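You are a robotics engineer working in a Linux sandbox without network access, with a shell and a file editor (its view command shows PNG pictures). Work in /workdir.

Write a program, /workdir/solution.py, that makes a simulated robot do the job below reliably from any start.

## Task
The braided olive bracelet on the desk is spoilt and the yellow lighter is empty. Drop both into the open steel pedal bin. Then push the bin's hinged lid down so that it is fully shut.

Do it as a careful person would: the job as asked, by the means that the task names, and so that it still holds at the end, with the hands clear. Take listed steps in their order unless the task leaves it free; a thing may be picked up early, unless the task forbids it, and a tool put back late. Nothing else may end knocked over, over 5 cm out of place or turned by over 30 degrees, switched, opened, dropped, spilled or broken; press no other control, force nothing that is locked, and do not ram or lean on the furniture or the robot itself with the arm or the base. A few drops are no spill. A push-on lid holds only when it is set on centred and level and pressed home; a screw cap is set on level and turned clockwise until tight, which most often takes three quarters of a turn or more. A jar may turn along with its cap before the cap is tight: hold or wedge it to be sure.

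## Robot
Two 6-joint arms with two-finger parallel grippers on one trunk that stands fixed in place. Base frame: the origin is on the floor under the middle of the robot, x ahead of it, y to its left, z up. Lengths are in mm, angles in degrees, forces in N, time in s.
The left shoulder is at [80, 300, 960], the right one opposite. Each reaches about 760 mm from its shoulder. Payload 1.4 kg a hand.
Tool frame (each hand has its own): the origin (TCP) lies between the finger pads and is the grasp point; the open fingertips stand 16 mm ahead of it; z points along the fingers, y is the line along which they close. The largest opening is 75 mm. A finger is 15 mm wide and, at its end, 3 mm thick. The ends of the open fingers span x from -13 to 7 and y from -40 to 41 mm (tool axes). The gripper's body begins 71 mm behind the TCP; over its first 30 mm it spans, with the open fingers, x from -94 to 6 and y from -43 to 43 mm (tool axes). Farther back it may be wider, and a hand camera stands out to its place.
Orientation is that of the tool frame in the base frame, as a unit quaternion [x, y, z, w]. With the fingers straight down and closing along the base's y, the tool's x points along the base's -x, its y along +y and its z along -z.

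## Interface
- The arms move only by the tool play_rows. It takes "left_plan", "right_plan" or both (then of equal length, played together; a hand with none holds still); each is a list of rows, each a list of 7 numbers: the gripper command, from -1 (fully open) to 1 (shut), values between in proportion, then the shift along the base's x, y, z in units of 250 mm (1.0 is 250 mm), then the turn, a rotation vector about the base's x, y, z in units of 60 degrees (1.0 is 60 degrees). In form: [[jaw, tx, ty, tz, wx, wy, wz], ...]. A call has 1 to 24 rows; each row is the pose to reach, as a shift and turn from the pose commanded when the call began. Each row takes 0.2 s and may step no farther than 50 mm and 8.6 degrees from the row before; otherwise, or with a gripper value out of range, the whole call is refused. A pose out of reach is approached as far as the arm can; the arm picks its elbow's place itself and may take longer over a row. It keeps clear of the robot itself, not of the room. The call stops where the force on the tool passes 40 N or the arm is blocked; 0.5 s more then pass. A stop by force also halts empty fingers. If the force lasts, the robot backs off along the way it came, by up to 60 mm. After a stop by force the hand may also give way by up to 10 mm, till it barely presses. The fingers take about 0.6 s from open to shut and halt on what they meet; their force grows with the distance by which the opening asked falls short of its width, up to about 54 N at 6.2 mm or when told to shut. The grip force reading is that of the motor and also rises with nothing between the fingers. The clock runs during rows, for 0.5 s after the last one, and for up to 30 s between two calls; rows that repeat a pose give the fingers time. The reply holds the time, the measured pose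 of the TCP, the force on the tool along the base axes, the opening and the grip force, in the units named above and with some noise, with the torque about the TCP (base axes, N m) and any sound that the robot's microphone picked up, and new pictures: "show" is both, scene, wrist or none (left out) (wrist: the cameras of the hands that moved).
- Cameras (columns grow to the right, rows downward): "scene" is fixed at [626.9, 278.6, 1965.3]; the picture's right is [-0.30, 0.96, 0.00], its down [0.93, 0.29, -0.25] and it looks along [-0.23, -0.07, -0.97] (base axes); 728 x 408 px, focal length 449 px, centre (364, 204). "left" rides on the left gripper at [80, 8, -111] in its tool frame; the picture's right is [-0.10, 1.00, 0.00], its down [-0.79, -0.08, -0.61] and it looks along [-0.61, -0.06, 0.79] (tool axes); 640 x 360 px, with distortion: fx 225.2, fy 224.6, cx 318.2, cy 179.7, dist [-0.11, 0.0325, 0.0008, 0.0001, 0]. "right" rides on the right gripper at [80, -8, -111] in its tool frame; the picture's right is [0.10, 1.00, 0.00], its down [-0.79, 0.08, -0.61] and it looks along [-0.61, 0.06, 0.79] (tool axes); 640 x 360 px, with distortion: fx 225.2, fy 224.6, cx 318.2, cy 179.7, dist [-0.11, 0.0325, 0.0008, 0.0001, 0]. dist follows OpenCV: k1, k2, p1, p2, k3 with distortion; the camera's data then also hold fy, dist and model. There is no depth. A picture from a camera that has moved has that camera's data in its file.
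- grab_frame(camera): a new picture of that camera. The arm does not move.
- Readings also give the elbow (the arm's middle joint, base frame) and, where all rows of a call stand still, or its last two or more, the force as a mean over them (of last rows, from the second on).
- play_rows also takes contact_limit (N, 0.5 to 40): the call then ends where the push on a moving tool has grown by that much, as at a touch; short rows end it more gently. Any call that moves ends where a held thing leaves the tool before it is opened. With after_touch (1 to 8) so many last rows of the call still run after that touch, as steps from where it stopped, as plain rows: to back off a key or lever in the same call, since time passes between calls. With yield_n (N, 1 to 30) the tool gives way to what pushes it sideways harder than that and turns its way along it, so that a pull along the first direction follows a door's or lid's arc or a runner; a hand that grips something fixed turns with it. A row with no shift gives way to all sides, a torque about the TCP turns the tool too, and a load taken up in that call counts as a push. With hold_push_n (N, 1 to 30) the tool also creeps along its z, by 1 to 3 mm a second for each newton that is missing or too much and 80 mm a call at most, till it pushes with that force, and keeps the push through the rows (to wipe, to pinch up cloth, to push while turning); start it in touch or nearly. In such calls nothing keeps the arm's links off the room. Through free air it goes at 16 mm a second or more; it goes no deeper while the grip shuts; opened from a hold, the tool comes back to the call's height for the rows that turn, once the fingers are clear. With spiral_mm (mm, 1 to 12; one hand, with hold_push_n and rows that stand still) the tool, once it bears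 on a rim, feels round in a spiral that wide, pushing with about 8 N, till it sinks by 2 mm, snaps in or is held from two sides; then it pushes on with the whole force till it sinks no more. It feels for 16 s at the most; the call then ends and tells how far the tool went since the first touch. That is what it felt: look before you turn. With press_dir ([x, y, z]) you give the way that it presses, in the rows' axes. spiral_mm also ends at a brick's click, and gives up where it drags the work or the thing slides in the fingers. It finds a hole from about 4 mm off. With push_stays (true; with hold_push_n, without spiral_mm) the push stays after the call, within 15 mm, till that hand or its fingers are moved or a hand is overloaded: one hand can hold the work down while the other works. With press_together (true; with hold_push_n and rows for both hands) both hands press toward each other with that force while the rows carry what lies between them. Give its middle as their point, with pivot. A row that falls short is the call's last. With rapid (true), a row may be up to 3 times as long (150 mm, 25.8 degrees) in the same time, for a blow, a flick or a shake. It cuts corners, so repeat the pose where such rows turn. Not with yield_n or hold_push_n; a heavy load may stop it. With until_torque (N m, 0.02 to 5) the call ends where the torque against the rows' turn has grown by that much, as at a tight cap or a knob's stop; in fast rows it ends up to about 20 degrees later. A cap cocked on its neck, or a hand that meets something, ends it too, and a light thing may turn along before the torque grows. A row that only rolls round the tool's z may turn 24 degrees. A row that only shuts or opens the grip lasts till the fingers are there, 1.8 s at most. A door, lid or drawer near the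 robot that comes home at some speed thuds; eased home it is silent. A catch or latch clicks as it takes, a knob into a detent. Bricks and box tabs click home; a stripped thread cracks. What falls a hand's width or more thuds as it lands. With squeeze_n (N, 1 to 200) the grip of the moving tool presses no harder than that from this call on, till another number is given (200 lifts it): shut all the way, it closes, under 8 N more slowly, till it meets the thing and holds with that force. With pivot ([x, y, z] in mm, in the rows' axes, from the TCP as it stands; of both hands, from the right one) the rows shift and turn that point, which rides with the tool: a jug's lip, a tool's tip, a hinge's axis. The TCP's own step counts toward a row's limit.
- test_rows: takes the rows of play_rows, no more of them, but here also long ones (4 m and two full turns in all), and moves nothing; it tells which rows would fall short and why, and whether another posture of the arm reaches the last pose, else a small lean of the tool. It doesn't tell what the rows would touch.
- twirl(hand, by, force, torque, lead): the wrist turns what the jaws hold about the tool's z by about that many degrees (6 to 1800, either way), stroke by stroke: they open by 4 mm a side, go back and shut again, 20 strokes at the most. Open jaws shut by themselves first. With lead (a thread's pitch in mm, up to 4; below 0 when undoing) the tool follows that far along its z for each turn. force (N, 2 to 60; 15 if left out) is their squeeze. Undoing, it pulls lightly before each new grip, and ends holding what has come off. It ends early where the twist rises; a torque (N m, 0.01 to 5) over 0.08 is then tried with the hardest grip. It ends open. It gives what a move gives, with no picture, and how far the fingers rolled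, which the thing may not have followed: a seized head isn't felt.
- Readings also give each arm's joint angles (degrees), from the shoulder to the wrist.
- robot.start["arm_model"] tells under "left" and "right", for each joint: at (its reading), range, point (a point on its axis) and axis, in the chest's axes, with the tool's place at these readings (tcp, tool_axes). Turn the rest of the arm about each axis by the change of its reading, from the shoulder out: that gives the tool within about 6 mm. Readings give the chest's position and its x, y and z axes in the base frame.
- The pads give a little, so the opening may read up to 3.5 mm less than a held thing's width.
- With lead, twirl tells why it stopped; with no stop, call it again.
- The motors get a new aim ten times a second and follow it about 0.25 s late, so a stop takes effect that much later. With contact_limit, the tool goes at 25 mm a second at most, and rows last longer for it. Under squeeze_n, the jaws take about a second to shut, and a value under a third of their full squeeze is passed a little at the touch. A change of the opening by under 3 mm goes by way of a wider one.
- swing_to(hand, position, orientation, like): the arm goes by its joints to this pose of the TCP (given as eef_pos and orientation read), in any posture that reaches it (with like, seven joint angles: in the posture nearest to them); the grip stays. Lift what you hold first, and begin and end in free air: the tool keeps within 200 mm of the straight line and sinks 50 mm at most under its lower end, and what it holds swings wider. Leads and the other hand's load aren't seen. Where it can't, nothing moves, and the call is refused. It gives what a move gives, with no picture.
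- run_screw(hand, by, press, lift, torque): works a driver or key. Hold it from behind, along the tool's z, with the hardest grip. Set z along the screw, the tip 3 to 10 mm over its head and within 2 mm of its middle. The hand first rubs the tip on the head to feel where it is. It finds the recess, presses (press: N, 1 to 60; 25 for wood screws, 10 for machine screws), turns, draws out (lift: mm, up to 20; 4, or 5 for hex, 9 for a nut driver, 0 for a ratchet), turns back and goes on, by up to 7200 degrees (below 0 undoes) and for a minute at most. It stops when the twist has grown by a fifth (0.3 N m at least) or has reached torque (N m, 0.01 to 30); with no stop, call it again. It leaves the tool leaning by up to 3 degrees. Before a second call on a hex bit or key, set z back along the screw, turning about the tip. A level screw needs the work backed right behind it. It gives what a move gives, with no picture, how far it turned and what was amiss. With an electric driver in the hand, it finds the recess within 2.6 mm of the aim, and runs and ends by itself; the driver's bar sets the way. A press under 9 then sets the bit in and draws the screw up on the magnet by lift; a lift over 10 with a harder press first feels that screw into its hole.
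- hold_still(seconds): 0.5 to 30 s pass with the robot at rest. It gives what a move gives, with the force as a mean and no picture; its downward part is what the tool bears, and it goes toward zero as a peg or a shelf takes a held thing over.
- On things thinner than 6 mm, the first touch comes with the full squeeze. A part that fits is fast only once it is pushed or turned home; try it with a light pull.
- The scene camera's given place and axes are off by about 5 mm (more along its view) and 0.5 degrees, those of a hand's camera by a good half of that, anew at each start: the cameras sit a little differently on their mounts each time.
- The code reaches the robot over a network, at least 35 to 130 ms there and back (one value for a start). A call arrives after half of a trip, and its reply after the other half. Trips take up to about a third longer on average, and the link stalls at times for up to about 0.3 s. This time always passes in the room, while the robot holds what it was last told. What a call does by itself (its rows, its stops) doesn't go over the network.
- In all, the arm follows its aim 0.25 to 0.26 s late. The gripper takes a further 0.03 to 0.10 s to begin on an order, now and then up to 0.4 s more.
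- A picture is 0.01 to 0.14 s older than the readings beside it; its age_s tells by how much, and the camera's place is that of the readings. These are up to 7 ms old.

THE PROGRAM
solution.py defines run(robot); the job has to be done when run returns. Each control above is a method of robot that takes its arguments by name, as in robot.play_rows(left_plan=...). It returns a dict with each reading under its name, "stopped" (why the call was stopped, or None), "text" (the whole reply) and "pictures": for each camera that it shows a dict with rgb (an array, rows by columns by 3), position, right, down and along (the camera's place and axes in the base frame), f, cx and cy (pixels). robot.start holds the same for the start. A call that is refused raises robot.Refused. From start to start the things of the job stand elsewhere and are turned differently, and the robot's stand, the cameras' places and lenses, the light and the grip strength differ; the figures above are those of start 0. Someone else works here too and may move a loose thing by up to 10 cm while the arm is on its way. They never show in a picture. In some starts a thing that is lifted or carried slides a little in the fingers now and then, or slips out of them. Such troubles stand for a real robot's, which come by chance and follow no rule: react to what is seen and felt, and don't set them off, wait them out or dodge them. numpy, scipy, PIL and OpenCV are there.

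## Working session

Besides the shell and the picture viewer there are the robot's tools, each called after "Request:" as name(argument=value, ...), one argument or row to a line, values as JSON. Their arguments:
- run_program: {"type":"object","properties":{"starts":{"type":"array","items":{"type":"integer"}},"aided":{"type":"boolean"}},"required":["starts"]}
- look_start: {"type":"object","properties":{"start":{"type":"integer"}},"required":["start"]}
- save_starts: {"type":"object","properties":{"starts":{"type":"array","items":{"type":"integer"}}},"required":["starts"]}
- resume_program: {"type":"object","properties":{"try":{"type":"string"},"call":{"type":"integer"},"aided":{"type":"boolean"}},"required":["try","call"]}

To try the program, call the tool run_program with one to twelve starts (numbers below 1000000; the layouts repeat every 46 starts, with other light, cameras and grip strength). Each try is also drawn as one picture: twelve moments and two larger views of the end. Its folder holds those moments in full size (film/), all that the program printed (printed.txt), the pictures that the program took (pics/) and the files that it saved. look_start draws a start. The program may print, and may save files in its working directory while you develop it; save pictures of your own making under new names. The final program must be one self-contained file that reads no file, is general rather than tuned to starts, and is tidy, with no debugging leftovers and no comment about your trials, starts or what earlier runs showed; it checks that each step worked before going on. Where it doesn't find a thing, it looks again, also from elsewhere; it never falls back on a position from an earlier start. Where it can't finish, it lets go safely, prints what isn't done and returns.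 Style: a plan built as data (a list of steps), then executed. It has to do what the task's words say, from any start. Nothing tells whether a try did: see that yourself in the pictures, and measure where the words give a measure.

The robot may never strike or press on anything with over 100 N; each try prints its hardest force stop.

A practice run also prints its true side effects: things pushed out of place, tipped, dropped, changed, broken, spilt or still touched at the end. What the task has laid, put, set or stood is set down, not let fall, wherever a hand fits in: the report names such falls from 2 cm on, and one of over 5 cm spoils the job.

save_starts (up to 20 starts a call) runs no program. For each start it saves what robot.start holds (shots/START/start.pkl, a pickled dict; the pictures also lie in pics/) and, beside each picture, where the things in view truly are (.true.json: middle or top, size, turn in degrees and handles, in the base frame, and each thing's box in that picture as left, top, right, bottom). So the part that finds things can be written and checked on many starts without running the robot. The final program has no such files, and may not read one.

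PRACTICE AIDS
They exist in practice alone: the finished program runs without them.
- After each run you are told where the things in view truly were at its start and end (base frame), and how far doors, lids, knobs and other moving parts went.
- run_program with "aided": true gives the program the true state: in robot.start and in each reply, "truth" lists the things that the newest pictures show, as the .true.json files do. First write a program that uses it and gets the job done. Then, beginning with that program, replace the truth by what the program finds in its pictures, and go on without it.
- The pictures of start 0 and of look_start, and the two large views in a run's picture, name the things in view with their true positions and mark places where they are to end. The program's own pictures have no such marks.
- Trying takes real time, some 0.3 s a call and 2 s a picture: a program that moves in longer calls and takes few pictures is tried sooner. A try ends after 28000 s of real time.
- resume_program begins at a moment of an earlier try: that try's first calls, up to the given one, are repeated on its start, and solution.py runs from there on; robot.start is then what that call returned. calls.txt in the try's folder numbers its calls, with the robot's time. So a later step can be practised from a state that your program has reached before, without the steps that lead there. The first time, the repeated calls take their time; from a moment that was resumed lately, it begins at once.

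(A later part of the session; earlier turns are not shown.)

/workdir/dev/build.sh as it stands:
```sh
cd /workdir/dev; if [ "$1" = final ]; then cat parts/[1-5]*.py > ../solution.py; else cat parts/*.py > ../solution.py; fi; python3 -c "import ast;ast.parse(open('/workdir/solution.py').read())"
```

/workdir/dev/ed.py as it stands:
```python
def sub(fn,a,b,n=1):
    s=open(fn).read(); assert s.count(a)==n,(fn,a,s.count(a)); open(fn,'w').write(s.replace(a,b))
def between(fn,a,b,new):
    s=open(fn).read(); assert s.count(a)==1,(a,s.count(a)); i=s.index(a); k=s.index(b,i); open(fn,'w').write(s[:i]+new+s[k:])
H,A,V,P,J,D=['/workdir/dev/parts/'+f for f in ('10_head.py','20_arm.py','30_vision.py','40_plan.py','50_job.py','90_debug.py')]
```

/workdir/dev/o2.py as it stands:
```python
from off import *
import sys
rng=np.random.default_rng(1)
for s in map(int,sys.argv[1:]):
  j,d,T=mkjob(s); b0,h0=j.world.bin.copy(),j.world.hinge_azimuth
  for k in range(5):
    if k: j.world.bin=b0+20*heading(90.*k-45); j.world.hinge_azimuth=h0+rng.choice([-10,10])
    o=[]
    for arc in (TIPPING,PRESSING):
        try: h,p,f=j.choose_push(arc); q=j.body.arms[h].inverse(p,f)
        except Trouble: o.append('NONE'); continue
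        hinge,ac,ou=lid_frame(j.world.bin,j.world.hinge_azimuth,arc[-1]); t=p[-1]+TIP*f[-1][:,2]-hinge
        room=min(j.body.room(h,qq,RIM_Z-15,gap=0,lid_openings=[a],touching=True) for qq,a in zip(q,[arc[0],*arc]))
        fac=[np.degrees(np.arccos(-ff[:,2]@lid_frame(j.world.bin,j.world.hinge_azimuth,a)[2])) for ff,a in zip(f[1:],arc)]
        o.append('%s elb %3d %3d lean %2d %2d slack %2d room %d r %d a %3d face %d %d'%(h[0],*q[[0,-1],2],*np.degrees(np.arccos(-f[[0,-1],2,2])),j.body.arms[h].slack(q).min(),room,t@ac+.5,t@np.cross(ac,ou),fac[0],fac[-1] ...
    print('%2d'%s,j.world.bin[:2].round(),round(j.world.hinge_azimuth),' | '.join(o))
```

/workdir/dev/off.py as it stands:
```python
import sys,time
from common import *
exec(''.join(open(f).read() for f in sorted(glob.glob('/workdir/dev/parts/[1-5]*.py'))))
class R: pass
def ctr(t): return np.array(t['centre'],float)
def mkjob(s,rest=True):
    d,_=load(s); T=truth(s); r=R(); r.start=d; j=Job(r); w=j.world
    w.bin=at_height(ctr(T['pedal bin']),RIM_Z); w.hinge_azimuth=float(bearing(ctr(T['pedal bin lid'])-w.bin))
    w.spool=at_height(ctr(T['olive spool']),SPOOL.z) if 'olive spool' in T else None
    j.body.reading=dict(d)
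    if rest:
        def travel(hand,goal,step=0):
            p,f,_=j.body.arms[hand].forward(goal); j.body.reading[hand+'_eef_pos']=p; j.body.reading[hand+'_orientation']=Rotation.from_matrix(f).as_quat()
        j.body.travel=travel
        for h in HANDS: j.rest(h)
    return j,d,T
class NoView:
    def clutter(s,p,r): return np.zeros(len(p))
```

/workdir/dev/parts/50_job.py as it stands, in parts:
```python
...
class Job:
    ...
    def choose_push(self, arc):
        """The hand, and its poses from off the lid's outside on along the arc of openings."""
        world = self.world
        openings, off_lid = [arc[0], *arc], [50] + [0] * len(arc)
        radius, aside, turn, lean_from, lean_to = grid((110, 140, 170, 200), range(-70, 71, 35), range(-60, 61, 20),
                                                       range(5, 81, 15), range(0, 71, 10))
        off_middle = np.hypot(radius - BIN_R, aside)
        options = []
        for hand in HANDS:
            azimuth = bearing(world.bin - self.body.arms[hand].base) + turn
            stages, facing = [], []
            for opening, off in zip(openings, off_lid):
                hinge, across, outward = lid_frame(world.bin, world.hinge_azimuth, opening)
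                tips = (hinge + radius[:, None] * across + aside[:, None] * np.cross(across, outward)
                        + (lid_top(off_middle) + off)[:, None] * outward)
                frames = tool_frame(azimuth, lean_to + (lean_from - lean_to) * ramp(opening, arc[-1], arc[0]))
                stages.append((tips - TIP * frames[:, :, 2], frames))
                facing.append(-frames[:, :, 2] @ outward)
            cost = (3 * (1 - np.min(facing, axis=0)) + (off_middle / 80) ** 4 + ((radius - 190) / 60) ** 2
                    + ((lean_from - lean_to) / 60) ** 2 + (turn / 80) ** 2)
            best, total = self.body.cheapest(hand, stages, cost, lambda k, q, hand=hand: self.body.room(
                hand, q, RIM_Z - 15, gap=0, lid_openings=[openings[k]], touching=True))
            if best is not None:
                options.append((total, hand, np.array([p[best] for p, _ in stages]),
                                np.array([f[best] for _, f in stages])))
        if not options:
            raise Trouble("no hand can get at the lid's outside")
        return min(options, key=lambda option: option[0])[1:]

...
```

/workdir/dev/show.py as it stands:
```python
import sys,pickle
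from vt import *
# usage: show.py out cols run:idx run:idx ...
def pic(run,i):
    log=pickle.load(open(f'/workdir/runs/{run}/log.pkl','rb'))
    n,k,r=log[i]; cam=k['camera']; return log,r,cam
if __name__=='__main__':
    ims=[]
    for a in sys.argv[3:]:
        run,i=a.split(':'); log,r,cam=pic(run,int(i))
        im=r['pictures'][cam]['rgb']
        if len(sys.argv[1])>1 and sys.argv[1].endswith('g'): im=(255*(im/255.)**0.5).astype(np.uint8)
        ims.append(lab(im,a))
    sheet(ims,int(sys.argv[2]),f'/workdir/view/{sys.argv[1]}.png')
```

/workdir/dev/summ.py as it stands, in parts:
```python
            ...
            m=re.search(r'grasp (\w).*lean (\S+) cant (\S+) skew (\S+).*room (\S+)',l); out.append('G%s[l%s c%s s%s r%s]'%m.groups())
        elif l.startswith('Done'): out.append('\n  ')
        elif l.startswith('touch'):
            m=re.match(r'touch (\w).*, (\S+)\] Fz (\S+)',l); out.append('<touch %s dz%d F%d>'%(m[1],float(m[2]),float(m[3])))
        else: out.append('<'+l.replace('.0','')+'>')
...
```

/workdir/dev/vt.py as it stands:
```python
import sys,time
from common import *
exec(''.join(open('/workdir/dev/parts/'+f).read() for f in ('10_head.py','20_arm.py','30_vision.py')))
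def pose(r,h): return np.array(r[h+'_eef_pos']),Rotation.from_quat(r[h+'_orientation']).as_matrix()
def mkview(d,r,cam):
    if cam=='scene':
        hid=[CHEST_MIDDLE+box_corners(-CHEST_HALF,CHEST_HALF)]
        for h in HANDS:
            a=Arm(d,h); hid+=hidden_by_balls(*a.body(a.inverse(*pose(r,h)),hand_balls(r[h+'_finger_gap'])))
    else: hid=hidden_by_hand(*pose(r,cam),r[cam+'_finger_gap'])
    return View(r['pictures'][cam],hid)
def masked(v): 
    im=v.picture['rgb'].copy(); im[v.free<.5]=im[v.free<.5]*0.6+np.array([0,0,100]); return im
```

```bash
cd /workdir/dev; python3 - <<'E'
from ed import *
sub(J,'(off_middle / 80) ** 4 + ((radius','(off_middle / 80) ** 12 + (aside / 70) ** 2 + ((radius')
E
python3 o2.py 29 28 > /tmp/a.txt & python3 o2.py 5 25 > /tmp/b.txt; wait; cat /tmp/a.txt /tmp/b.txt
python3 - <<'E'
from ed import *
s=open('summ.py').read()
s=s.replace("        elif l.startswith('Done')","        elif l.startswith('mis'): out.append('m'+l[4:])\n        elif l.startswith('Done')").replace("'<touch %s dz%d F%d>'%(m[1],","'<dz%d F%d>'%(")
open('summ.py','w').write(s)
E
bash build.sh
```

```text
29 [ 658. -191.] -80 r elb  79 100 lean 80 70 slack 14 room 12 r 170 a -70 face 70 62 | r elb  51  59 lean 50 40 slack 35 room 36 r 170 a -35 face 47 40
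29 [ 672. -177.] -90 r elb  42  73 lean 65 60 slack  8 room 20 r 140 a -70 face 47 37 | r elb  47  47 lean 50 40 slack 31 room 39 r 170 a -35 face 40 40
29 [ 644. -177.] -70 r elb  43  91 lean 65 60 slack 23 room 27 r 200 a -69 face 81 59 | r elb  31  57 lean 50 40 slack 15 room 39 r 170 a -34 face 40 40
29 [ 644. -205.] -70 r elb  40  92 lean 65 60 slack 23 room 27 r 200 a -69 face 83 60 | r elb  33  60 lean 50 40 slack 17 room 39 r 170 a -34 face 42 40
29 [ 672. -205.] -70 r elb  56  96 lean 80 70 slack 17 room 24 r 200 a -69 face 82 68 | r elb  41  74 lean 50 50 slack 25 room 32 r 170 a -34 face 53 50
28 [ 729. -120.] -80 r elb  61  75 lean 80 70 slack 19 room 14 r 170 a -69 face 65 59 | r elb  40  38 lean 65 50 slack 21 room 36 r 140 a -69 face 44 50
28 [ 743. -106.] -90 r elb  58  54 lean 80 70 slack 21 room 15 r 170 a -34 face 55 53 | r elb  60  44 lean 65 50 slack 28 room 36 r 140 a -70 face 49 50
28 [ 715. -106.] -90 r elb  30  51 lean 65 60 slack 10 room 24 r 140 a -69 face 43 34 | r elb  57  39 lean 65 50 slack 23 room 35 r 140 a -35 face 48 50
28 [ 715. -134.] -70 r elb  48  79 lean 80 70 slack 19 room 9 r 170 a -70 face 76 65 | r elb  40  49 lean 65 50 slack 20 room 36 r 140 a -70 face 50 50
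28 [ 743. -134.] -70 r elb  32  70 lean 80 70 slack 16 room 9 r 170 a -70 face 77 65 | r elb  34  33 lean 65 50 slack 17 room 26 r 170 a -35 face 61 50
 5 [ 658. -120.] -80 r elb  31  71 lean 65 60 slack  8 room 17 r 140 a -69 face 51 39 | r elb  45  49 lean 50 40 slack 29 room 38 r 170 a -35 face 43 40
 5 [ 672. -106.] -90 r elb  49  68 lean 65 60 slack  8 room 25 r 140 a -70 face 42 34 | r elb  45  38 lean 50 40 slack 22 room 40 r 140 a -35 face 37 40
 5 [ 644. -106.] -70 r elb  74  98 lean 80 70 slack 15 room 11 r 170 a -69 face 72 63 | r elb  47  57 lean 50 40 slack 31 room 35 r 170 a -34 face 48 40
 5 [ 644. -134.] -70 r elb  73 100 lean 80 70 slack 15 room 10 r 170 a -69 face 75 64 | r elb  50  77 lean 50 50 slack 34 room 34 r 170 a -34 face 49 50
 5 [ 672. -134.] -70 r elb  64  92 lean 80 70 slack 17 room 9 r 170 a -69 face 75 65 | r elb  46  55 lean 65 50 slack 22 room 34 r 170 a -34 face 49 50
25 [587. 233.] -80 r elb  67  35 lean 80 70 slack  2 room 43 r 140 a -69 face 20 36 | l elb  58  83 lean 50 40 slack 31 room 37 r 170 a -35 face 45 40
25 [601. 247.] -90 r elb  92  45 lean 80 70 slack 28 room 39 r 140 a -69 face 28 39 | l elb  43  68 lean 35 29 slack 27 room 38 r 170 a -35 face 41 29
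25 [573. 247.] -90 r elb  90  41 lean 80 70 slack 25 room 37 r 140 a -34 face 27 39 | l elb  43  73 lean 34 29 slack 18 room 39 r 170 a -35 face 31 29
25 [573. 219.] -70 r elb  57  47 lean 80 70 slack  0 room 39 r 140 a -69 face 28 39 | l elb  30  76 lean 34 29 slack 13 room 37 r 170 a -35 face 42 29
25 [601. 219.] -70 r elb  46  34 lean 80 70 slack  1 room 38 r 140 a -69 face 29 40 | l elb  48  90 lean 50 50 slack 31 room 33 r 170 a -35 face 52 50
```

Request:
run_program(
  starts=[3,29,28,19,18,22,40,43],
  aided=true,
)

```text
start 3: the program ran to its end; ended at 182 s after 127 calls; force stops 0; side effects: none; picture: runs/013_start3/film.png
truly, at the start (base frame, mm): olive bracelet with the bare white core middle [465.0, 303.0, 760.0], turned 174.0 degrees; pedal bin middle [530.0, -200.0, 652.0], turned 145.0 degrees; yellow lighter middle [654.0, 141.0, 756.0], turned -29.0 degrees; pedal bin lid middle [446.0, -321.0, 954.0], turned to 93.6 degrees (shut 0.0, open 94.0); bracelet tail middle [507.0, 414.0, 752.0]; cracked phone middle [441.0, 465.0, 754.0], turned -92.0 degrees; olive spool middle [647.0, 317.0, 818.0], turned -90.0 degrees; lighter button middle [619.0, 153.0, 755.0], slid to -0.0 (shut 0.0, open 4.0); loose spool end middle [678.0, 267.0, 755.0]; cord offcut middle [587.0, 597.0, 752.0]; cord offcut middle [624.0, 593.0, 752.0]
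truly, at the end (base frame, mm): olive bracelet with the bare white core middle [578.0, -216.0, 517.0], turned 166.0 degrees; pedal bin middle [530.0, -200.0, 652.0], turned 145.0 degrees; yellow lighter middle [655.0, 73.0, 756.0], turned -50.0 degrees; pedal bin lid middle [445.0, -322.0, 954.0], turned to 94.0 degrees (shut 0.0, open 94.0); cracked phone middle [441.0, 465.0, 754.0], turned -92.0 degrees; olive spool middle [647.0, 317.0, 818.0], turned -90.0 degrees; loose spool end middle [678.0, 267.0, 755.0]
truly, parts that move: pedal bin lid turns from 0 (shut) to 94 (open) degrees: 93.6 at the start, 93.6 to 94 on the way, 94 at the end; lighter button slides from 0 (shut) to 4 (open) mm: -0 at the start, -0 to -0 on the way, -0 at the end; pedal turns from 0 (shut) to 6 (open) degrees: -0 at the start, -0 to -0 on the way, -0 at the end
Trying again: the yellow lighter has moved.
Trying again: no hand can take hold of the yellow lighter where it was seen.
Trying again: no hand can take hold of the yellow lighter where it was seen.
Trying again: no hand can take hold of the yellow lighter where it was seen.
Trying again: no hand can take hold of the yellow lighter where it was seen.
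Trying again: no hand can take hold of the yellow lighter where it was seen.
Trying again: no hand can take hold of the yellow lighter where it was seen.
Trying again: no hand can take hold of the yellow lighter where it was seen.
Stopped: the yellow lighter could not be brought to the bin.
Not done: drop the yellow lighter into the bin; see that neither is left on the desk; push the bin's lid over; press the lid fully shut; take the hands clear.

start 29: the program ran to its end; ended at 104 s after 66 calls; force stops 0; side effects: none; picture: runs/013_start29/film.png
truly, at the start (base frame, mm): olive bracelet with the bare white core middle [281.0, 206.0, 760.0], turned -45.0 degrees; pedal bin middle [658.0, -191.0, 652.0], turned -170.0 degrees; yellow lighter middle [523.0, 55.0, 756.0], turned -100.0 degrees; pedal bin lid middle [684.0, -337.0, 954.0], turned to 94.0 degrees (shut 0.0, open 94.0); olive spool middle [375.0, 257.0, 818.0], turned -45.0 degrees; loose spool end middle [432.0, 244.0, 755.0]; lighter button middle [523.0, 92.0, 755.0], slid to -0.0 (shut 0.0, open 4.0); bracelet tail middle [168.0, 260.0, 752.0]; cracked phone middle [125.0, 216.0, 754.0], turned -47.0 degrees
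truly, at the end (base frame, mm): pedal bin middle [658.0, -191.0, 652.0], turned -170.0 degrees; yellow lighter middle [697.0, -132.0, 510.0], turned 67.0 degrees; pedal bin lid middle [658.0, -190.0, 843.0], turned to -0.0 degrees (shut 0.0, open 94.0); olive spool middle [375.0, 257.0, 818.0], turned -45.0 degrees; loose spool end middle [432.0, 244.0, 755.0]; cracked phone middle [125.0, 216.0, 754.0], turned -47.0 degrees
truly, parts that move: pedal bin lid turns from 0 (shut) to 94 (open) degrees: 94 at the start, -0 to 94 on the way, -0 at the end; lighter button slides from 0 (shut) to 4 (open) mm: -0 at the start, -0 to -0 on the way, -0 at the end; phone side key slides from 0 (shut) to 2 (open) mm: -0 at the start, -0 to -0 on the way, -0 at the end; pedal turns from 0 (shut) to 6 (open) degrees: -0 at the start, -0 to -0 on the way, -0 at the end

start 28: the program ran to its end; ended at 110 s after 64 calls; force stops 0; side effects: none; picture: runs/013_start28/film.png
truly, at the start (base frame, mm): olive bracelet with the bare white core middle [350.0, 203.0, 760.0], turned 133.0 degrees; pedal bin middle [729.0, -120.0, 652.0], turned -170.0 degrees; yellow lighter middle [547.0, 172.0, 756.0], turned -174.0 degrees; pedal bin lid middle [754.0, -266.0, 954.0], turned to 94.0 degrees (shut 0.0, open 94.0); phone side key middle [228.0, 310.0, 754.0], slid to -0.0 (shut 0.0, open 2.0); olive spool middle [446.0, 328.0, 818.0], turned -45.0 degrees; cracked phone middle [195.0, 287.0, 754.0], turned -47.0 degrees; cord offcut middle [205.0, 484.0, 752.0]; bracelet tail middle [461.0, 145.0, 752.0]; cord offcut middle [234.0, 507.0, 752.0]; lighter button middle [582.0, 183.0, 755.0], slid to -0.0 (shut 0.0, open 4.0)
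truly, at the end (base frame, mm): pedal bin middle [729.0, -120.0, 652.0], turned -170.0 degrees; yellow lighter middle [748.0, -176.0, 510.0], turned 76.0 degrees; pedal bin lid middle [728.0, -119.0, 843.0], turned to -0.0 degrees (shut 0.0, open 94.0); olive spool middle [446.0, 328.0, 818.0], turned -45.0 degrees; cracked phone middle [195.0, 287.0, 754.0], turned -47.0 degrees; loose spool end middle [503.0, 315.0, 755.0]
truly, parts that move: pedal bin lid turns from 0 (shut) to 94 (open) degrees: 94 at the start, -0 to 94 on the way, -0 at the end; phone side key slides from 0 (shut) to 2 (open) mm: -0 at the start, -0 to -0 on the way, -0 at the end; lighter button slides from 0 (shut) to 4 (open) mm: -0 at the start, -0 to -0 on the way, -0 at the end; pedal turns from 0 (shut) to 6 (open) degrees: -0 at the start, -0 to -0 on the way, -0 at the end

start 19: the program ran to its end; ended at 87 s after 60 calls; force stops 0; side effects: none; picture: runs/013_start19/film.png
truly, at the start (base frame, mm): olive bracelet with the bare white core middle [568.0, 340.0, 760.0], turned 93.0 degrees; pedal bin middle [580.0, -150.0, 652.0], turned 145.0 degrees; yellow lighter middle [682.0, 122.0, 756.0], turned 114.0 degrees; pedal bin lid middle [495.0, -271.0, 954.0], turned to 94.0 degrees (shut 0.0, open 94.0); cracked phone middle [491.0, 515.0, 754.0], turned -92.0 degrees; cord offcut middle [637.0, 647.0, 752.0]; olive spool middle [697.0, 367.0, 818.0], turned -90.0 degrees; bracelet tail middle [616.0, 225.0, 752.0]
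truly, at the end (base frame, mm): pedal bin middle [580.0, -150.0, 652.0], turned 145.0 degrees; yellow lighter middle [575.0, -175.0, 519.0], turned -176.0 degrees; pedal bin lid middle [581.0, -149.0, 843.0], turned to -0.0 degrees (shut 0.0, open 94.0); cracked phone middle [491.0, 515.0, 754.0], turned -92.0 degrees; olive spool middle [697.0, 367.0, 818.0], turned -90.0 degrees
truly, parts that move: pedal bin lid turns from 0 (shut) to 94 (open) degrees: 94 at the start, -0 to 94 on the way, -0 at the end; pedal turns from 0 (shut) to 6 (open) degrees: -0 at the start, -0 to -0 on the way, -0 at the end; lighter button slides from 0 (shut) to 4 (open) mm: -0 at the start, -0 to -0 on the way, -0 at the end

start 18: the program ran to its end; ended at 112 s after 80 calls; force stops 0; side effects: none; picture: runs/013_start18/film.png
truly, at the start (base frame, mm): olive bracelet with the bare white core middle [544.0, 347.0, 760.0], turned -90.0 degrees; pedal bin middle [530.0, -200.0, 652.0], turned 145.0 degrees; yellow lighter middle [641.0, 82.0, 756.0], turned -132.0 degrees; pedal bin lid middle [445.0, -321.0, 954.0], turned to 94.0 degrees (shut 0.0, open 94.0); cracked phone middle [441.0, 465.0, 754.0], turned -92.0 degrees; bracelet tail middle [503.0, 465.0, 752.0]; cord offcut middle [587.0, 597.0, 752.0]; olive spool middle [647.0, 317.0, 818.0], turned -90.0 degrees; loose spool end middle [678.0, 267.0, 755.0]
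truly, at the end (base frame, mm): pedal bin middle [530.0, -200.0, 652.0], turned 145.0 degrees; yellow lighter middle [494.0, -154.0, 519.0], turned -176.0 degrees; pedal bin lid middle [531.0, -199.0, 843.0], turned to -0.0 degrees (shut 0.0, open 94.0); cracked phone middle [441.0, 465.0, 754.0], turned -92.0 degrees; olive spool middle [647.0, 317.0, 818.0], turned -90.0 degrees; loose spool end middle [678.0, 267.0, 755.0]
truly, parts that move: pedal bin lid turns from 0 (shut) to 94 (open) degrees: 94 at the start, -0 to 94 on the way, -0 at the end; lighter button slides from 0 (shut) to 4 (open) mm: -0 at the start, -0 to -0 on the way, -0 at the end; pedal turns from 0 (shut) to 6 (open) degrees: -0 at the start, -0 to -0 on the way, -0 at the end
Trying again: the yellow lighter is not between the fingers.

start 22: the program ran to its end; ended at 163 s after 101 calls; force stops 0; side effects: none; picture: runs/013_start22/film.png
truly, at the start (base frame, mm): olive bracelet with the bare white core middle [666.0, 512.0, 760.0], turned 64.0 degrees; pedal bin middle [580.0, -150.0, 652.0], turned 145.0 degrees; yellow lighter middle [502.0, 165.0, 756.0], turned 31.0 degrees; pedal bin lid middle [495.0, -271.0, 954.0], turned to 94.0 degrees (shut 0.0, open 94.0); cracked phone middle [491.0, 515.0, 754.0], turned -92.0 degrees; cord offcut middle [637.0, 647.0, 752.0]; bracelet tail middle [650.0, 389.0, 752.0]; olive spool middle [697.0, 367.0, 818.0], turned -90.0 degrees
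truly, at the end (base frame, mm): pedal bin middle [580.0, -150.0, 652.0], turned 145.0 degrees; yellow lighter middle [631.0, -225.0, 511.0], turned -148.0 degrees; pedal bin lid middle [581.0, -149.0, 843.0], turned to -0.0 degrees (shut 0.0, open 94.0); cracked phone middle [491.0, 515.0, 754.0], turned -92.0 degrees; olive spool middle [697.0, 367.0, 818.0], turned -90.0 degrees
truly, parts that move: pedal bin lid turns from 0 (shut) to 94 (open) degrees: 94 at the start, -0 to 94 on the way, -0 at the end; lighter button slides from 0 (shut) to 4 (open) mm: -0 at the start, -0 to -0 on the way, -0 at the end; phone side key slides from 0 (shut) to 2 (open) mm: -0 at the start, -0 to -0 on the way, -0 at the end
Trying again: the olive bracelet is no longer under the hand.
Trying again: the olive bracelet is no longer under the hand.
Trying again: the yellow lighter has moved.

start 40: the program ran to its end; ended at 157 s after 118 calls; force stops 0; side effects: none; picture: runs/013_start40/film.png
truly, at the start (base frame, mm): olive bracelet with the bare white core middle [464.0, 306.0, 760.0], turned -171.0 degrees; pedal bin middle [480.0, -200.0, 652.0], turned 145.0 degrees; yellow lighter middle [583.0, 55.0, 756.0], turned 96.0 degrees; pedal bin lid middle [395.0, -321.0, 954.0], turned to 94.0 degrees (shut 0.0, open 94.0); olive spool middle [597.0, 317.0, 818.0], turned -90.0 degrees; cracked phone middle [391.0, 465.0, 754.0], turned -92.0 degrees; bracelet tail middle [573.0, 366.0, 752.0]; loose spool end middle [628.0, 267.0, 755.0]; lighter button middle [593.0, 20.0, 755.0], slid to -0.0 (shut 0.0, open 4.0); cord offcut middle [537.0, 597.0, 752.0]; cord offcut middle [574.0, 593.0, 752.0]; black chair middle [498.0, -265.0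, 414.0], turned -180.0 degrees; pedal middle [566.0, -77.0, 519.0], turned to -0.0 degrees (shut 0.0, open 6.0)
truly, at the end (base frame, mm): pedal bin middle [480.0, -200.0, 652.0], turned 145.0 degrees; yellow lighter middle [491.0, -175.0, 510.0], turned 113.0 degrees; pedal bin lid middle [481.0, -199.0, 843.0], turned to -0.0 degrees (shut 0.0, open 94.0); cracked phone middle [391.0, 465.0, 754.0], turned -92.0 degrees; olive spool middle [597.0, 317.0, 818.0], turned -90.0 degrees
truly, parts that move: pedal bin lid turns from 0 (shut) to 94 (open) degrees: 94 at the start, -0 to 94 on the way, -0 at the end; lighter button slides from 0 (shut) to 4 (open) mm: -0 at the start, -0 to -0 on the way, -0 at the end; pedal turns from 0 (shut) to 6 (open) degrees: -0 at the start, -0 to -0 on the way, -0 at the end
Trying again: the yellow lighter has moved.
Trying again: the yellow lighter is not between the fingers.
Trying again: the yellow lighter is not between the fingers.
Trying again: the yellow lighter is not between the fingers.

start 43: the program ran to its end; ended at 108 s after 69 calls; force stops 0; side effects: none; picture: runs/013_start43/film.png
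truly, at the start (base frame, mm): olive bracelet with the bare white core middle [175.0, 595.0, 760.0], turned -45.0 degrees; pedal bin middle [552.0, 198.0, 652.0], turned -170.0 degrees; yellow lighter middle [383.0, 481.0, 756.0], turned -96.0 degrees; pedal bin lid middle [577.0, 52.0, 954.0], turned to 94.0 degrees (shut 0.0, open 94.0); bracelet tail middle [62.0, 648.0, 752.0]; cracked phone middle [19.0, 605.0, 754.0], turned -47.0 degrees; cord offcut middle [28.0, 802.0, 752.0]; olive spool middle [265.0, 654.0, 818.0], turned -43.0 degrees; cord offcut middle [58.0, 825.0, 752.0]
truly, at the end (base frame, mm): pedal bin middle [552.0, 198.0, 652.0], turned -170.0 degrees; yellow lighter middle [550.0, 224.0, 510.0], turned -121.0 degrees; pedal bin lid middle [552.0, 199.0, 843.0], turned to -0.0 degrees (shut 0.0, open 94.0); olive spool middle [265.0, 654.0, 818.0], turned -43.0 degrees; cracked phone middle [19.0, 605.0, 754.0], turned -47.0 degrees
truly, parts that move: pedal bin lid turns from 0 (shut) to 94 (open) degrees: 94 at the start, -0 to 94 on the way, -0 at the end; lighter button slides from 0 (shut) to 4 (open) mm: -0 at the start, -0 to -0 on the way, -0 at the end; pedal turns from 0 (shut) to 6 (open) degrees: -0 at the start, -0 to -0 on the way, -0 at the end; phone side key slides from 0 (shut) to 2 (open) mm: -0 at the start, -0 to -0 on the way, -0 at the end
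```

```bash
cd /workdir/dev; python3 summ.py '013*' | cut -c1-1500
```

```text
== 013_start18
  S.bin(523,-196)1.20 
   S.sp(640,319)0.66 S.br(536,350)0.74 Gl[l0 c-5 s0 r61] w.br(544,352)1.04 Gl[l-11 c-4 s0 r60] w.br(542,351)0.93 m7/7 w.br(541,352)0.95 m1/2 <dz-1 F6> w.br(537,348)0.99 m4/4 GAP5.6 <letgo held [522, -173, 930] off 23 lean 30 yz -0.50> w.brIN(588,-251)1.35 S.br(715,317)0.21 
   S.li(633,84)1.05 Gl[l38 c-2 s-30 r53] w.li(663,78)1.51 Gl[l41 c-6 s-40 r47] w.li(656,77)1.23 m0/9 <dz10 F6> w.li(619,69)0.83 m0/41 <Trying again: the yellow lighter is not between the fingers.> S.li(632,83)1.00 Gl[l38 c-3 s-30 r53] w.li(660,72)1.53 Gl[l41 c-6 s-40 r47] w.li(649,74)1.41 m4/12 <dz9 F6> w.li(631,72)0.76 m1/21 GAP23.2 <letgo held [527, -183, 909] off 13 lean 60 yz -0.43> THUD S.li(622,-23)0.17 
   S.br(708,322)0.22 S.li(593,-23)0.21 
   <push right elbow [81, 89] lean [65, 60]> THUD S.bin(592,-311)0.02 
   <push right elbow [68, 48] lean [35, 20]> <dz9 F8> S.bin(592,-311)0.02 
   <cpu 20>
== 013_start19
  S.bin(578,-146)1.23 
   S.sp(692,371)0.50 S.br(563,342)0.86 Gl[l12 c0 s0 r54] w.br(563,332)1.25 Gl[l11 c0 s0 r60] w.br(565,335)1.22 m1/2 <dz1 F5> w.br(564,337)1.28 m2/3 GAP6.8 <letgo held [575, -120, 939] off 26 lean 50 yz 0.40> THUD S.br(80,507)0.00 
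   S.li(677,127)0.43 Gl[l41 c3 s25 r45] w.li(677,127)0.85 Gl[l41 c6 s20 r46] w.li(677,130)1.11 m2/3 <dz6 F6> w.li(668,142)0.85 m2/18 GAP23.2 <letgo held [583, -133, 908] off 13 lean 59 yz 0.43> THUD S.li(511,623)0.12 
   S.br(433,435)0.02 S.li(520,26)0.18 
   <push right elbow [132, 96] lean [80, 60]> THUD S.bin(463,-106)0.14 
   <push right elbow [61, 51] lean [35, 30]> <dz3 F6> S.bin(463,-105)0.14 
   <cpu 14>
== 013_start22
  S.bin(592,-159)1.11 
   S.sp(709,364)0.67 S.br(679,507)0.83 Gl[l35 c-10 s-15 r62] w.br(656,497)1.15 Gl[l35 c-4 s0 r61] w.br(656,501)1.13 m5/5 <dz0 F6> w.br(627,535)0.07 <Trying again: the olive bracelet is no longer under the hand.> S.br(678,507)0.84 Gl[l35 c-10 s-15 r62] w.br(655,497)1.17 Gl[l35 c-4 s0 r61] w.br(654,500)1.13 m2/2 <dz0 F7> w.br(624,527)0.10 <Trying again: the olive bracelet is no longer under the hand.> S.br(677,507)0.83 Gl[l41 c5 s15 r45] w.br(649,510)1.24 Gl[l35 c5 s0 r57] w.br(652,508)1.21 m0/1 <dz0 F5> w.br(649,505)0.85 m1/2 GAP7.0 <letgo held [600, -148, 932] off 14 lean 60 yz 0.44> THUD S.br(445,154)0.07 
   S.li(516,161)1.02 Gl[l11 c0 s-5 r75] w.li(501,167)1.06 Gl[l9 c0 s0 r75] w.li(496,105)1.46 <Trying again: the yellow lighter has moved.> S.li(580,20)0.13 LOOK S.li(505,72)0.96 Gl[l15 c0 s-5 r59] w.li(490,79)0.96 Gl[l11 c0 s0 r70] w.li(496,79)1.49 m2/5 <dz0 F6> w.li(499,77)1.45 m2/4 GAP23.3 <letgo held [600, -150, 932] off 12 lean 70 yz -0.47> THUD S.li(435,1)0.14 
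   S.br(717,678)0.01 S.li(435,2)0.13 
   <push right elbow [129, 94] lean [80, 60]> THUD S.bin(556,-286)0.14 
   <push right elbow [56, 45] lean [35, 30]> <dz9 F6> S.bin(555,-286)0.14 
   <cpu 35>
== 013_start28
  S.bin(728,-125)1.13 
   S.br(350,206)0.68 LOOK w.sp(449,327)0.64 Gl[l0 c0 s0 r74] w.br(351,201)1.13 Gl[l0 c0 s0 r74] w.br(348,199)1.18 m1/2 <dz-1 F7> w.br(348,199)1.21 m0/0 GAP7.7 <letgo held [712, -108, 966] off 22 lean 80 yz 0.48> THUD S.br(200,196)0.03 
   S.li(544,174)1.20 Gl[l12 c0 s-5 r70] w.li(551,171)1.81 Gl[l15 c0 s-5 r72] w.li(550,171)1.48 m0/1 <dz2 F7> w.li(547,169)1.17 m2/3 GAP23.5 <letgo held [700, -99, 930] off 38 lean 80 yz -0.49> THUD S.li(594,-4)0.10 
   S.br(180,196)0.11 S.li(595,-5)0.08 
   <push right elbow [61, 76] lean [80, 70]> THUD S.bin(855,-222)0.22 
   <push right elbow [41, 40] lean [65, 50]> <dz7 F6> S.bin(855,-222)0.22 
   <cpu 28>
== 013_start29
  S.bin(669,-181)1.12 
   S.sp(380,261)0.22 S.br(286,211)0.69 S.sp(380,261)0.21 S.sp(380,261)0.21 LOOK w.sp(383,254)0.70 Gl[l-17 c0 s-15 r48] w.br(270,197)0.92 Gl[l-17 c-5 s-15 r46] w.br(268,201)0.97 m1/4 <dz0 F6> w.br(268,201)1.00 m0/2 GAP6.0 S.sp(380,263)0.59 <letgo held [652, -164, 964] off 24 lean 80 yz 0.48> THUD S.br(547,37)0.03 
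   S.li(531,62)0.84 Gl[l23 c2 s10 r68] w.li(523,38)1.76 Gl[l26 c2 s5 r68] w.li(517,38)2.07 m7/8 w.li(517,38)2.13 m0/1 <dz6 F5> w.li(517,48)1.69 m1/10 GAP23.5 <letgo held [655, -159, 929] off 26 lean 79 yz 0.50> THUD S.li(715,81)0.05 
   S.br(201,259)0.08 S.li(534,-64)0.08 
   <push right elbow [74, 97] lean [80, 70]> THUD S.bin(781,-288)0.23 
   <push right elbow [45, 54] lean [50, 40]> <dz1 F8> S.bin(781,-288)0.23 
   <cpu 27>
== 013_start3
  S.bin(534,-204)1.22 
   S.sp(646,310)0.65 S.br(469,291)0.35 LOOK S.br(464,296)1.03 Gl[l6 c0 s0 r58] w.br(475,309)1.18 Gl[l6 c0 s0 r55] w.br(468,308)1.20 m2/2 <dz2 F7> w.br(465,304)1.15 m2/5 GAP5.2 <letgo held [543, -190, 938] off 16 lean 60 yz 0.43> THUD S.br(382,505)0.27 
   S.li(657,134)0.59 Gl[l38 c3 s5 r53] w.li(688,133)1.18 Gl[l41 c2 s5 r44] w.li(663,68)0.52 <Trying again: the yellow lighter has moved.> S.li(656,67)0.51 Gl[l41 c2 s15 r44] w.li(688,52)1.04 <Trying again: no hand can take hold of the yellow lighter where it was seen.> S.li(465,-35)0.12 LOOK S.li(465,-35)0.14 w.li(705,71)0.93 <Trying again: no hand can take hold of the yellow lighter where it was seen.> S.li(465,-36)0.16 LOOK S.li(468,-33)0.15 w.li(324,144)0.17 LOOK S.li(469,-33)0.15 w.li(358,-30)0.15 LOOK S.li(471,-33)0.15 w.li(348,270)0.12 
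  #53 t=72 r n=4 travel<look_from<look_at [50, -89, 1024] gap 75.0 F[0, -3, -2]  ["right hand out of reach, approached as far as the arm can:row 4 (row 4: the arm would mee
   LOOK S.li(472,-32)0.15 w.li(302,-50)0.06 LOOK S.li(473,-33)0.17 w.li(360,812)0.09 LOOK S.li(473,-32)0.15 w.li(882,843)0.07 S.li(657,66)0.50 Gl[l41 c2 s15 r44] w.li(685,57)1.30 <Trying again: no hand can take hold of the yellow lighter where it was seen.> S.li(461,-32)0.16 LOOK S.li(472,-32)0.16 w.li(706,74)0.85 <Trying again: no hand can take hold of the yellow lighter where it was seen.> S.li(465,-36)0.17 LOOK S.li(463,-32)0.15 w.li(530,-11)0.16 LOOK S.li(464,-32)0.17 w.li(378,112)0.12 LOOK S.li(473,-33)0.17 w.li(758,371)0.08 LOOK S.li(477,-31)0.16 w.li(349,266)0.12 
  #87 t=123 r n=2 travel<look_from<look_at [50, -88, 1025] gap 75.0 F[1, -2, -2]  ["right hand out of reach, approached as far as the arm can:row 2 (row 2: the arm would me
   LOOK S.li(474,-32)0.16 w.li(298,-49)0.08 LOOK S.li(636,354)0.12 w.li(708,129)0.46 <Trying again: no hand can take hold of the yellow lighter where it was seen.> S.li(635,354)0.10 LOOK S.li(636,354)0.13 w.li(369,-67)0.06 LOOK S.li(471,-32)0.15 w.li(371,207)0.11 LOOK S.li(465,-36)0.16 w.li(378,660)0.09 LOOK S.li(463,-32)0.15 w.li(361,157)0.11 LOOK S.li(478,-32)0.10 w.li(388,40)0.11 LOOK S.li(471,-32)0.15 w.li(883,859)0.06 LOOK S.li(479,-32)0.13 w.li(346,756)0.12 LOOK S.li(474,-32)0.14 w.li(333,794)0.09 S.li(657,66)0.50 Gl[l41 c2 s15 r44] w.li(686,56)1.24 <Trying again: no hand can take hold of the yellow lighter where it was seen.> S.li(465,-34)0.12 LOOK S.li(464,-32)0.15 w.li(704,71)0.80 <Trying again: no hand can take hold of the yellow lighter where it was seen.> <Stopped: the yellow lighter could not be brought to the bin.> <Not done: drop the yellow lighter into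 the bin; see that neither is left on the desk; push the bin's lid over; press the lid fully shut; take the hands clear.> <cpu 61>
== 013_start40
  S.bin(473,-183)1.30 
   S.sp(595,329)0.69 S.br(462,323)0.86 Gl[l11 c5 s0 r55] w.br(456,311)1.14 Gl[l11 c0 s0 r61] w.br(456,311)1.14 m0/2 <dz0 F12> w.br(456,309)1.19 m0/1 GAP7.2 <letgo held [481, -167, 935] off 16 lean 40 yz 0.32> w.brIN(450,-297)0.11 shake S.br(734,-23)0.11 
   S.li(578,72)0.99 Gl[l29 c3 s15 r66] w.li(580,59)1.50 Gl[l32 c2 s15 r65] w.li(634,74)1.28 <Trying again: the yellow lighter has moved.> S.li(641,92)0.91 Gl[l38 c2 s40 r53] w.li(643,81)1.34 Gl[l38 c3 s45 r53] w.li(642,74)1.34 m6/7 <dz4 F5> w.li(649,102)0.90 m22/26 <Trying again: the yellow lighter is not between the fingers.> S.li(640,91)0.95 Gl[l38 c2 s40 r53] w.li(642,80)1.29 Gl[l38 c3 s45 r53] w.li(641,73)1.31 m7/7 w.li(641,74)1.31 m0/2 <dz3 F7> w.li(646,102)0.91 m23/26 <Trying again: the yellow lighter is not between the fingers.> S.li(638,91)0.97 Gl[l38 c2 s35 r53] w.li(640,79)1.27 Gl[l38 c3 s40 r53] w.li(640,72)1.29 m4/6 <dz3 F7> w.li(644,101)0.83 m23/26 <Trying again: the yellow lighter is not between the fingers.> S.li(638,91)0.98 Gl[l38 c-6 s45 r55] w.li(638,80)1.30 Gl[l32 c9 s30 r54] w.li(639,77)1.30 Gl[l32 c9 s30 r53] w.li(639,74)1.34 m3/4 <dz4 F7> w.li(636,81)0.78 m1/7 GAP23.2 <letgo held [481, -170, 903] off 13 lean 49 yz 0.39> THUD S.li(601,284)0.18 
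   S.br(735,-25)0.11 S.li(612,287)0.24 
   <push right elbow [92, 104] lean [65, 60]> THUD S.bin(574,-104)0.01 
   <push right elbow [60, 67] lean [20, 20]> <dz6 F5> S.bin(573,-103)0.01 
   <cpu 24>
== 013_start43
  S.bin(552,206)1.06 
   S.sp(267,664)0.64 S.br(174,604)0.91 Gl[l23 c5 s0 r55] w.br(175,571)1.15 Gl[l-12 c0 s0 r56] w.br(186,556)1.03 Gl[l-11 c5 s0 r56] w.br(187,560)0.95 m5/6 <dz3 F10> w.br(185,564)1.01 m0/2 GAP7.0 <letgo held [552, 221, 930] off 15 lean 9 yz -0.17> w.brIN(548,261)0.36 shake S.br(363,480)0.10 
   S.li(384,487)0.69 Gl[l0 c0 s0 r73] w.li(374,459)1.51 Gl[l-2 c0 s0 r72] w.li(379,458)1.66 m8/9 w.li(380,460)1.63 m4/7 <dz1 F10> w.li(379,462)1.36 m1/2 GAP23.7 <letgo held [551, 220, 902] off 14 lean 10 yz -0.18> THUD S.li(384,248)0.06 
   S.br(101,671)0.14 S.li(308,192)0.09 
   <push right elbow [87, 55] lean [80, 70]> THUD S.bin(463,146)0.14 
   <push left elbow [45, 81] lean [35, 30]> <dz-4 F5> S.bin(463,147)0.13 
   <cpu 24>
```

```bash
cd /workdir/dev; for r in 40 18 22; do grep -A2 "view<misfit" ../runs/013_start$r/dbg.txt | grep -v '^--' | tr '\n' ' ' | sed 's/#/\n#/g' | grep misfit | sed "s/grab_frame.*close_in//" | cut -c1-110; echo; done
```

```text
#9 grab_frame {'camera': 'left'} view<misfit<_mis      see bracelet w [456.0, 311.0, 762.0] 0 1.14      mis 0/
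#16 grab_frame {'camera': 'left'} view<misfit<_mis      see bracelet w [456.0, 309.0, 762.0] -14 1.19      mis
#33 grab_frame {'camera': 'left'} view<misfit<_mis      see lighter w [634.0, 74.0, 757.0] 91 1.28   
#40 grab_frame {'camera': 'left'} view<misfit<_mis      see lighter w [642.0, 74.0, 757.0] 86 1.34      mis 6/
#46 grab_frame {'camera': 'left'} view<misfit<_mis      see lighter w [649.0, 102.0, 761.0] 0 0.90      mis 22
#54 grab_frame {'camera': 'left'} view<misfit<_mis      see lighter w [641.0, 73.0, 757.0] 86 1.31      mis 7/
#56 grab_frame {'camera': 'left'} view<misfit<_mis      see lighter w [641.0, 74.0, 757.0] 86 1.31      mis 0/
#62 grab_frame {'camera': 'left'} view<misfit<_mis      see lighter w [646.0, 102.0, 760.0] 0 0.91      mis 23
#70 grab_frame {'camera': 'left'} view<misfit<_mis      see lighter w [640.0, 72.0, 757.0] 91 1.29      mis 4/
#76 grab_frame {'camera': 'left'} view<misfit<_mis      see lighter w [644.0, 101.0, 760.0] -1 0.83      mis 2
#86 grab_frame {'camera': 'left'} view<misfit<_mis      see lighter w [639.0, 74.0, 757.0] 91 1.34      mis 3/
#92 grab_frame {'camera': 'left'} view<misfit<_mis      see lighter w [636.0, 81.0, 761.0] 91 0.78      mis 1/

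#8 grab_frame {'camera': 'left'} view<misfit<_mis      see bracelet w [542.0, 351.0, 762.0] 71 0.93      mis 7
#10 grab_frame {'camera': 'left'} view<misfit<_mis      see bracelet w [541.0, 352.0, 762.0] 74 0.95      mis 
#16 grab_frame {'camera': 'left'} view<misfit<_mis      see bracelet w [537.0, 348.0, 761.0] 80 0.99      mis 
#34 grab_frame {'camera': 'left'} view<misfit<_mis      see lighter w [656.0, 77.0, 757.0] 231 1.23      mis 0
#40 grab_frame {'camera': 'left'} view<misfit<_mis      see lighter w [619.0, 69.0, 767.0] 248 0.83      mis 0
#48 grab_frame {'camera': 'left'} view<misfit<_mis      see lighter w [649.0, 74.0, 761.0] 228 1.41      mis 4
#54 grab_frame {'camera': 'left'} view<misfit<_mis      see lighter w [631.0, 72.0, 766.0] 225 0.76      mis 1

#8 grab_frame {'camera': 'left'} view<misfit<_mis      see bracelet w [656.0, 501.0, 762.0] 43 1.13      mis 5
#15 grab_frame {'camera': 'left'} view<misfit<_mis      see bracelet w [627.0, 535.0, 762.0] 109 0.07   
#22 grab_frame {'camera': 'left'} view<misfit<_mis      see bracelet w [654.0, 500.0, 762.0] 43 1.13      mis 
#30 grab_frame {'camera': 'left'} view<misfit<_mis      see bracelet w [624.0, 527.0, 762.0] 88 0.10   
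#38 grab_frame {'camera': 'left'} view<misfit<_mis      see bracelet w [652.0, 508.0, 762.0] 32 1.21      mis 
#45 grab_frame {'camera': 'left'} view<misfit<_mis      see bracelet w [649.0, 505.0, 762.0] -16 0.85      mis
#60 grab_frame {'camera': 'left'} view<misfit<_mis      see lighter w [496.0, 105.0, 757.0] 9 1.46   
#71 grab_frame {'camera': 'left'} view<misfit<_mis      see lighter w [496.0, 79.0, 757.0] -3 1.49      mis 2/
#76 grab_frame {'camera': 'left'} view<misfit<_mis      see lighter w [499.0, 77.0, 757.0] -3 1.45      mis 2/
```

```bash
cd /workdir/dev; python3 show.py a 3 013_start40:40 013_start40:46 013_start40:92 013_start18:34 013_start18:40 013_start18:54 013_start22:8 013_start22:15 013_start22:45
```

```text
(no output)
```

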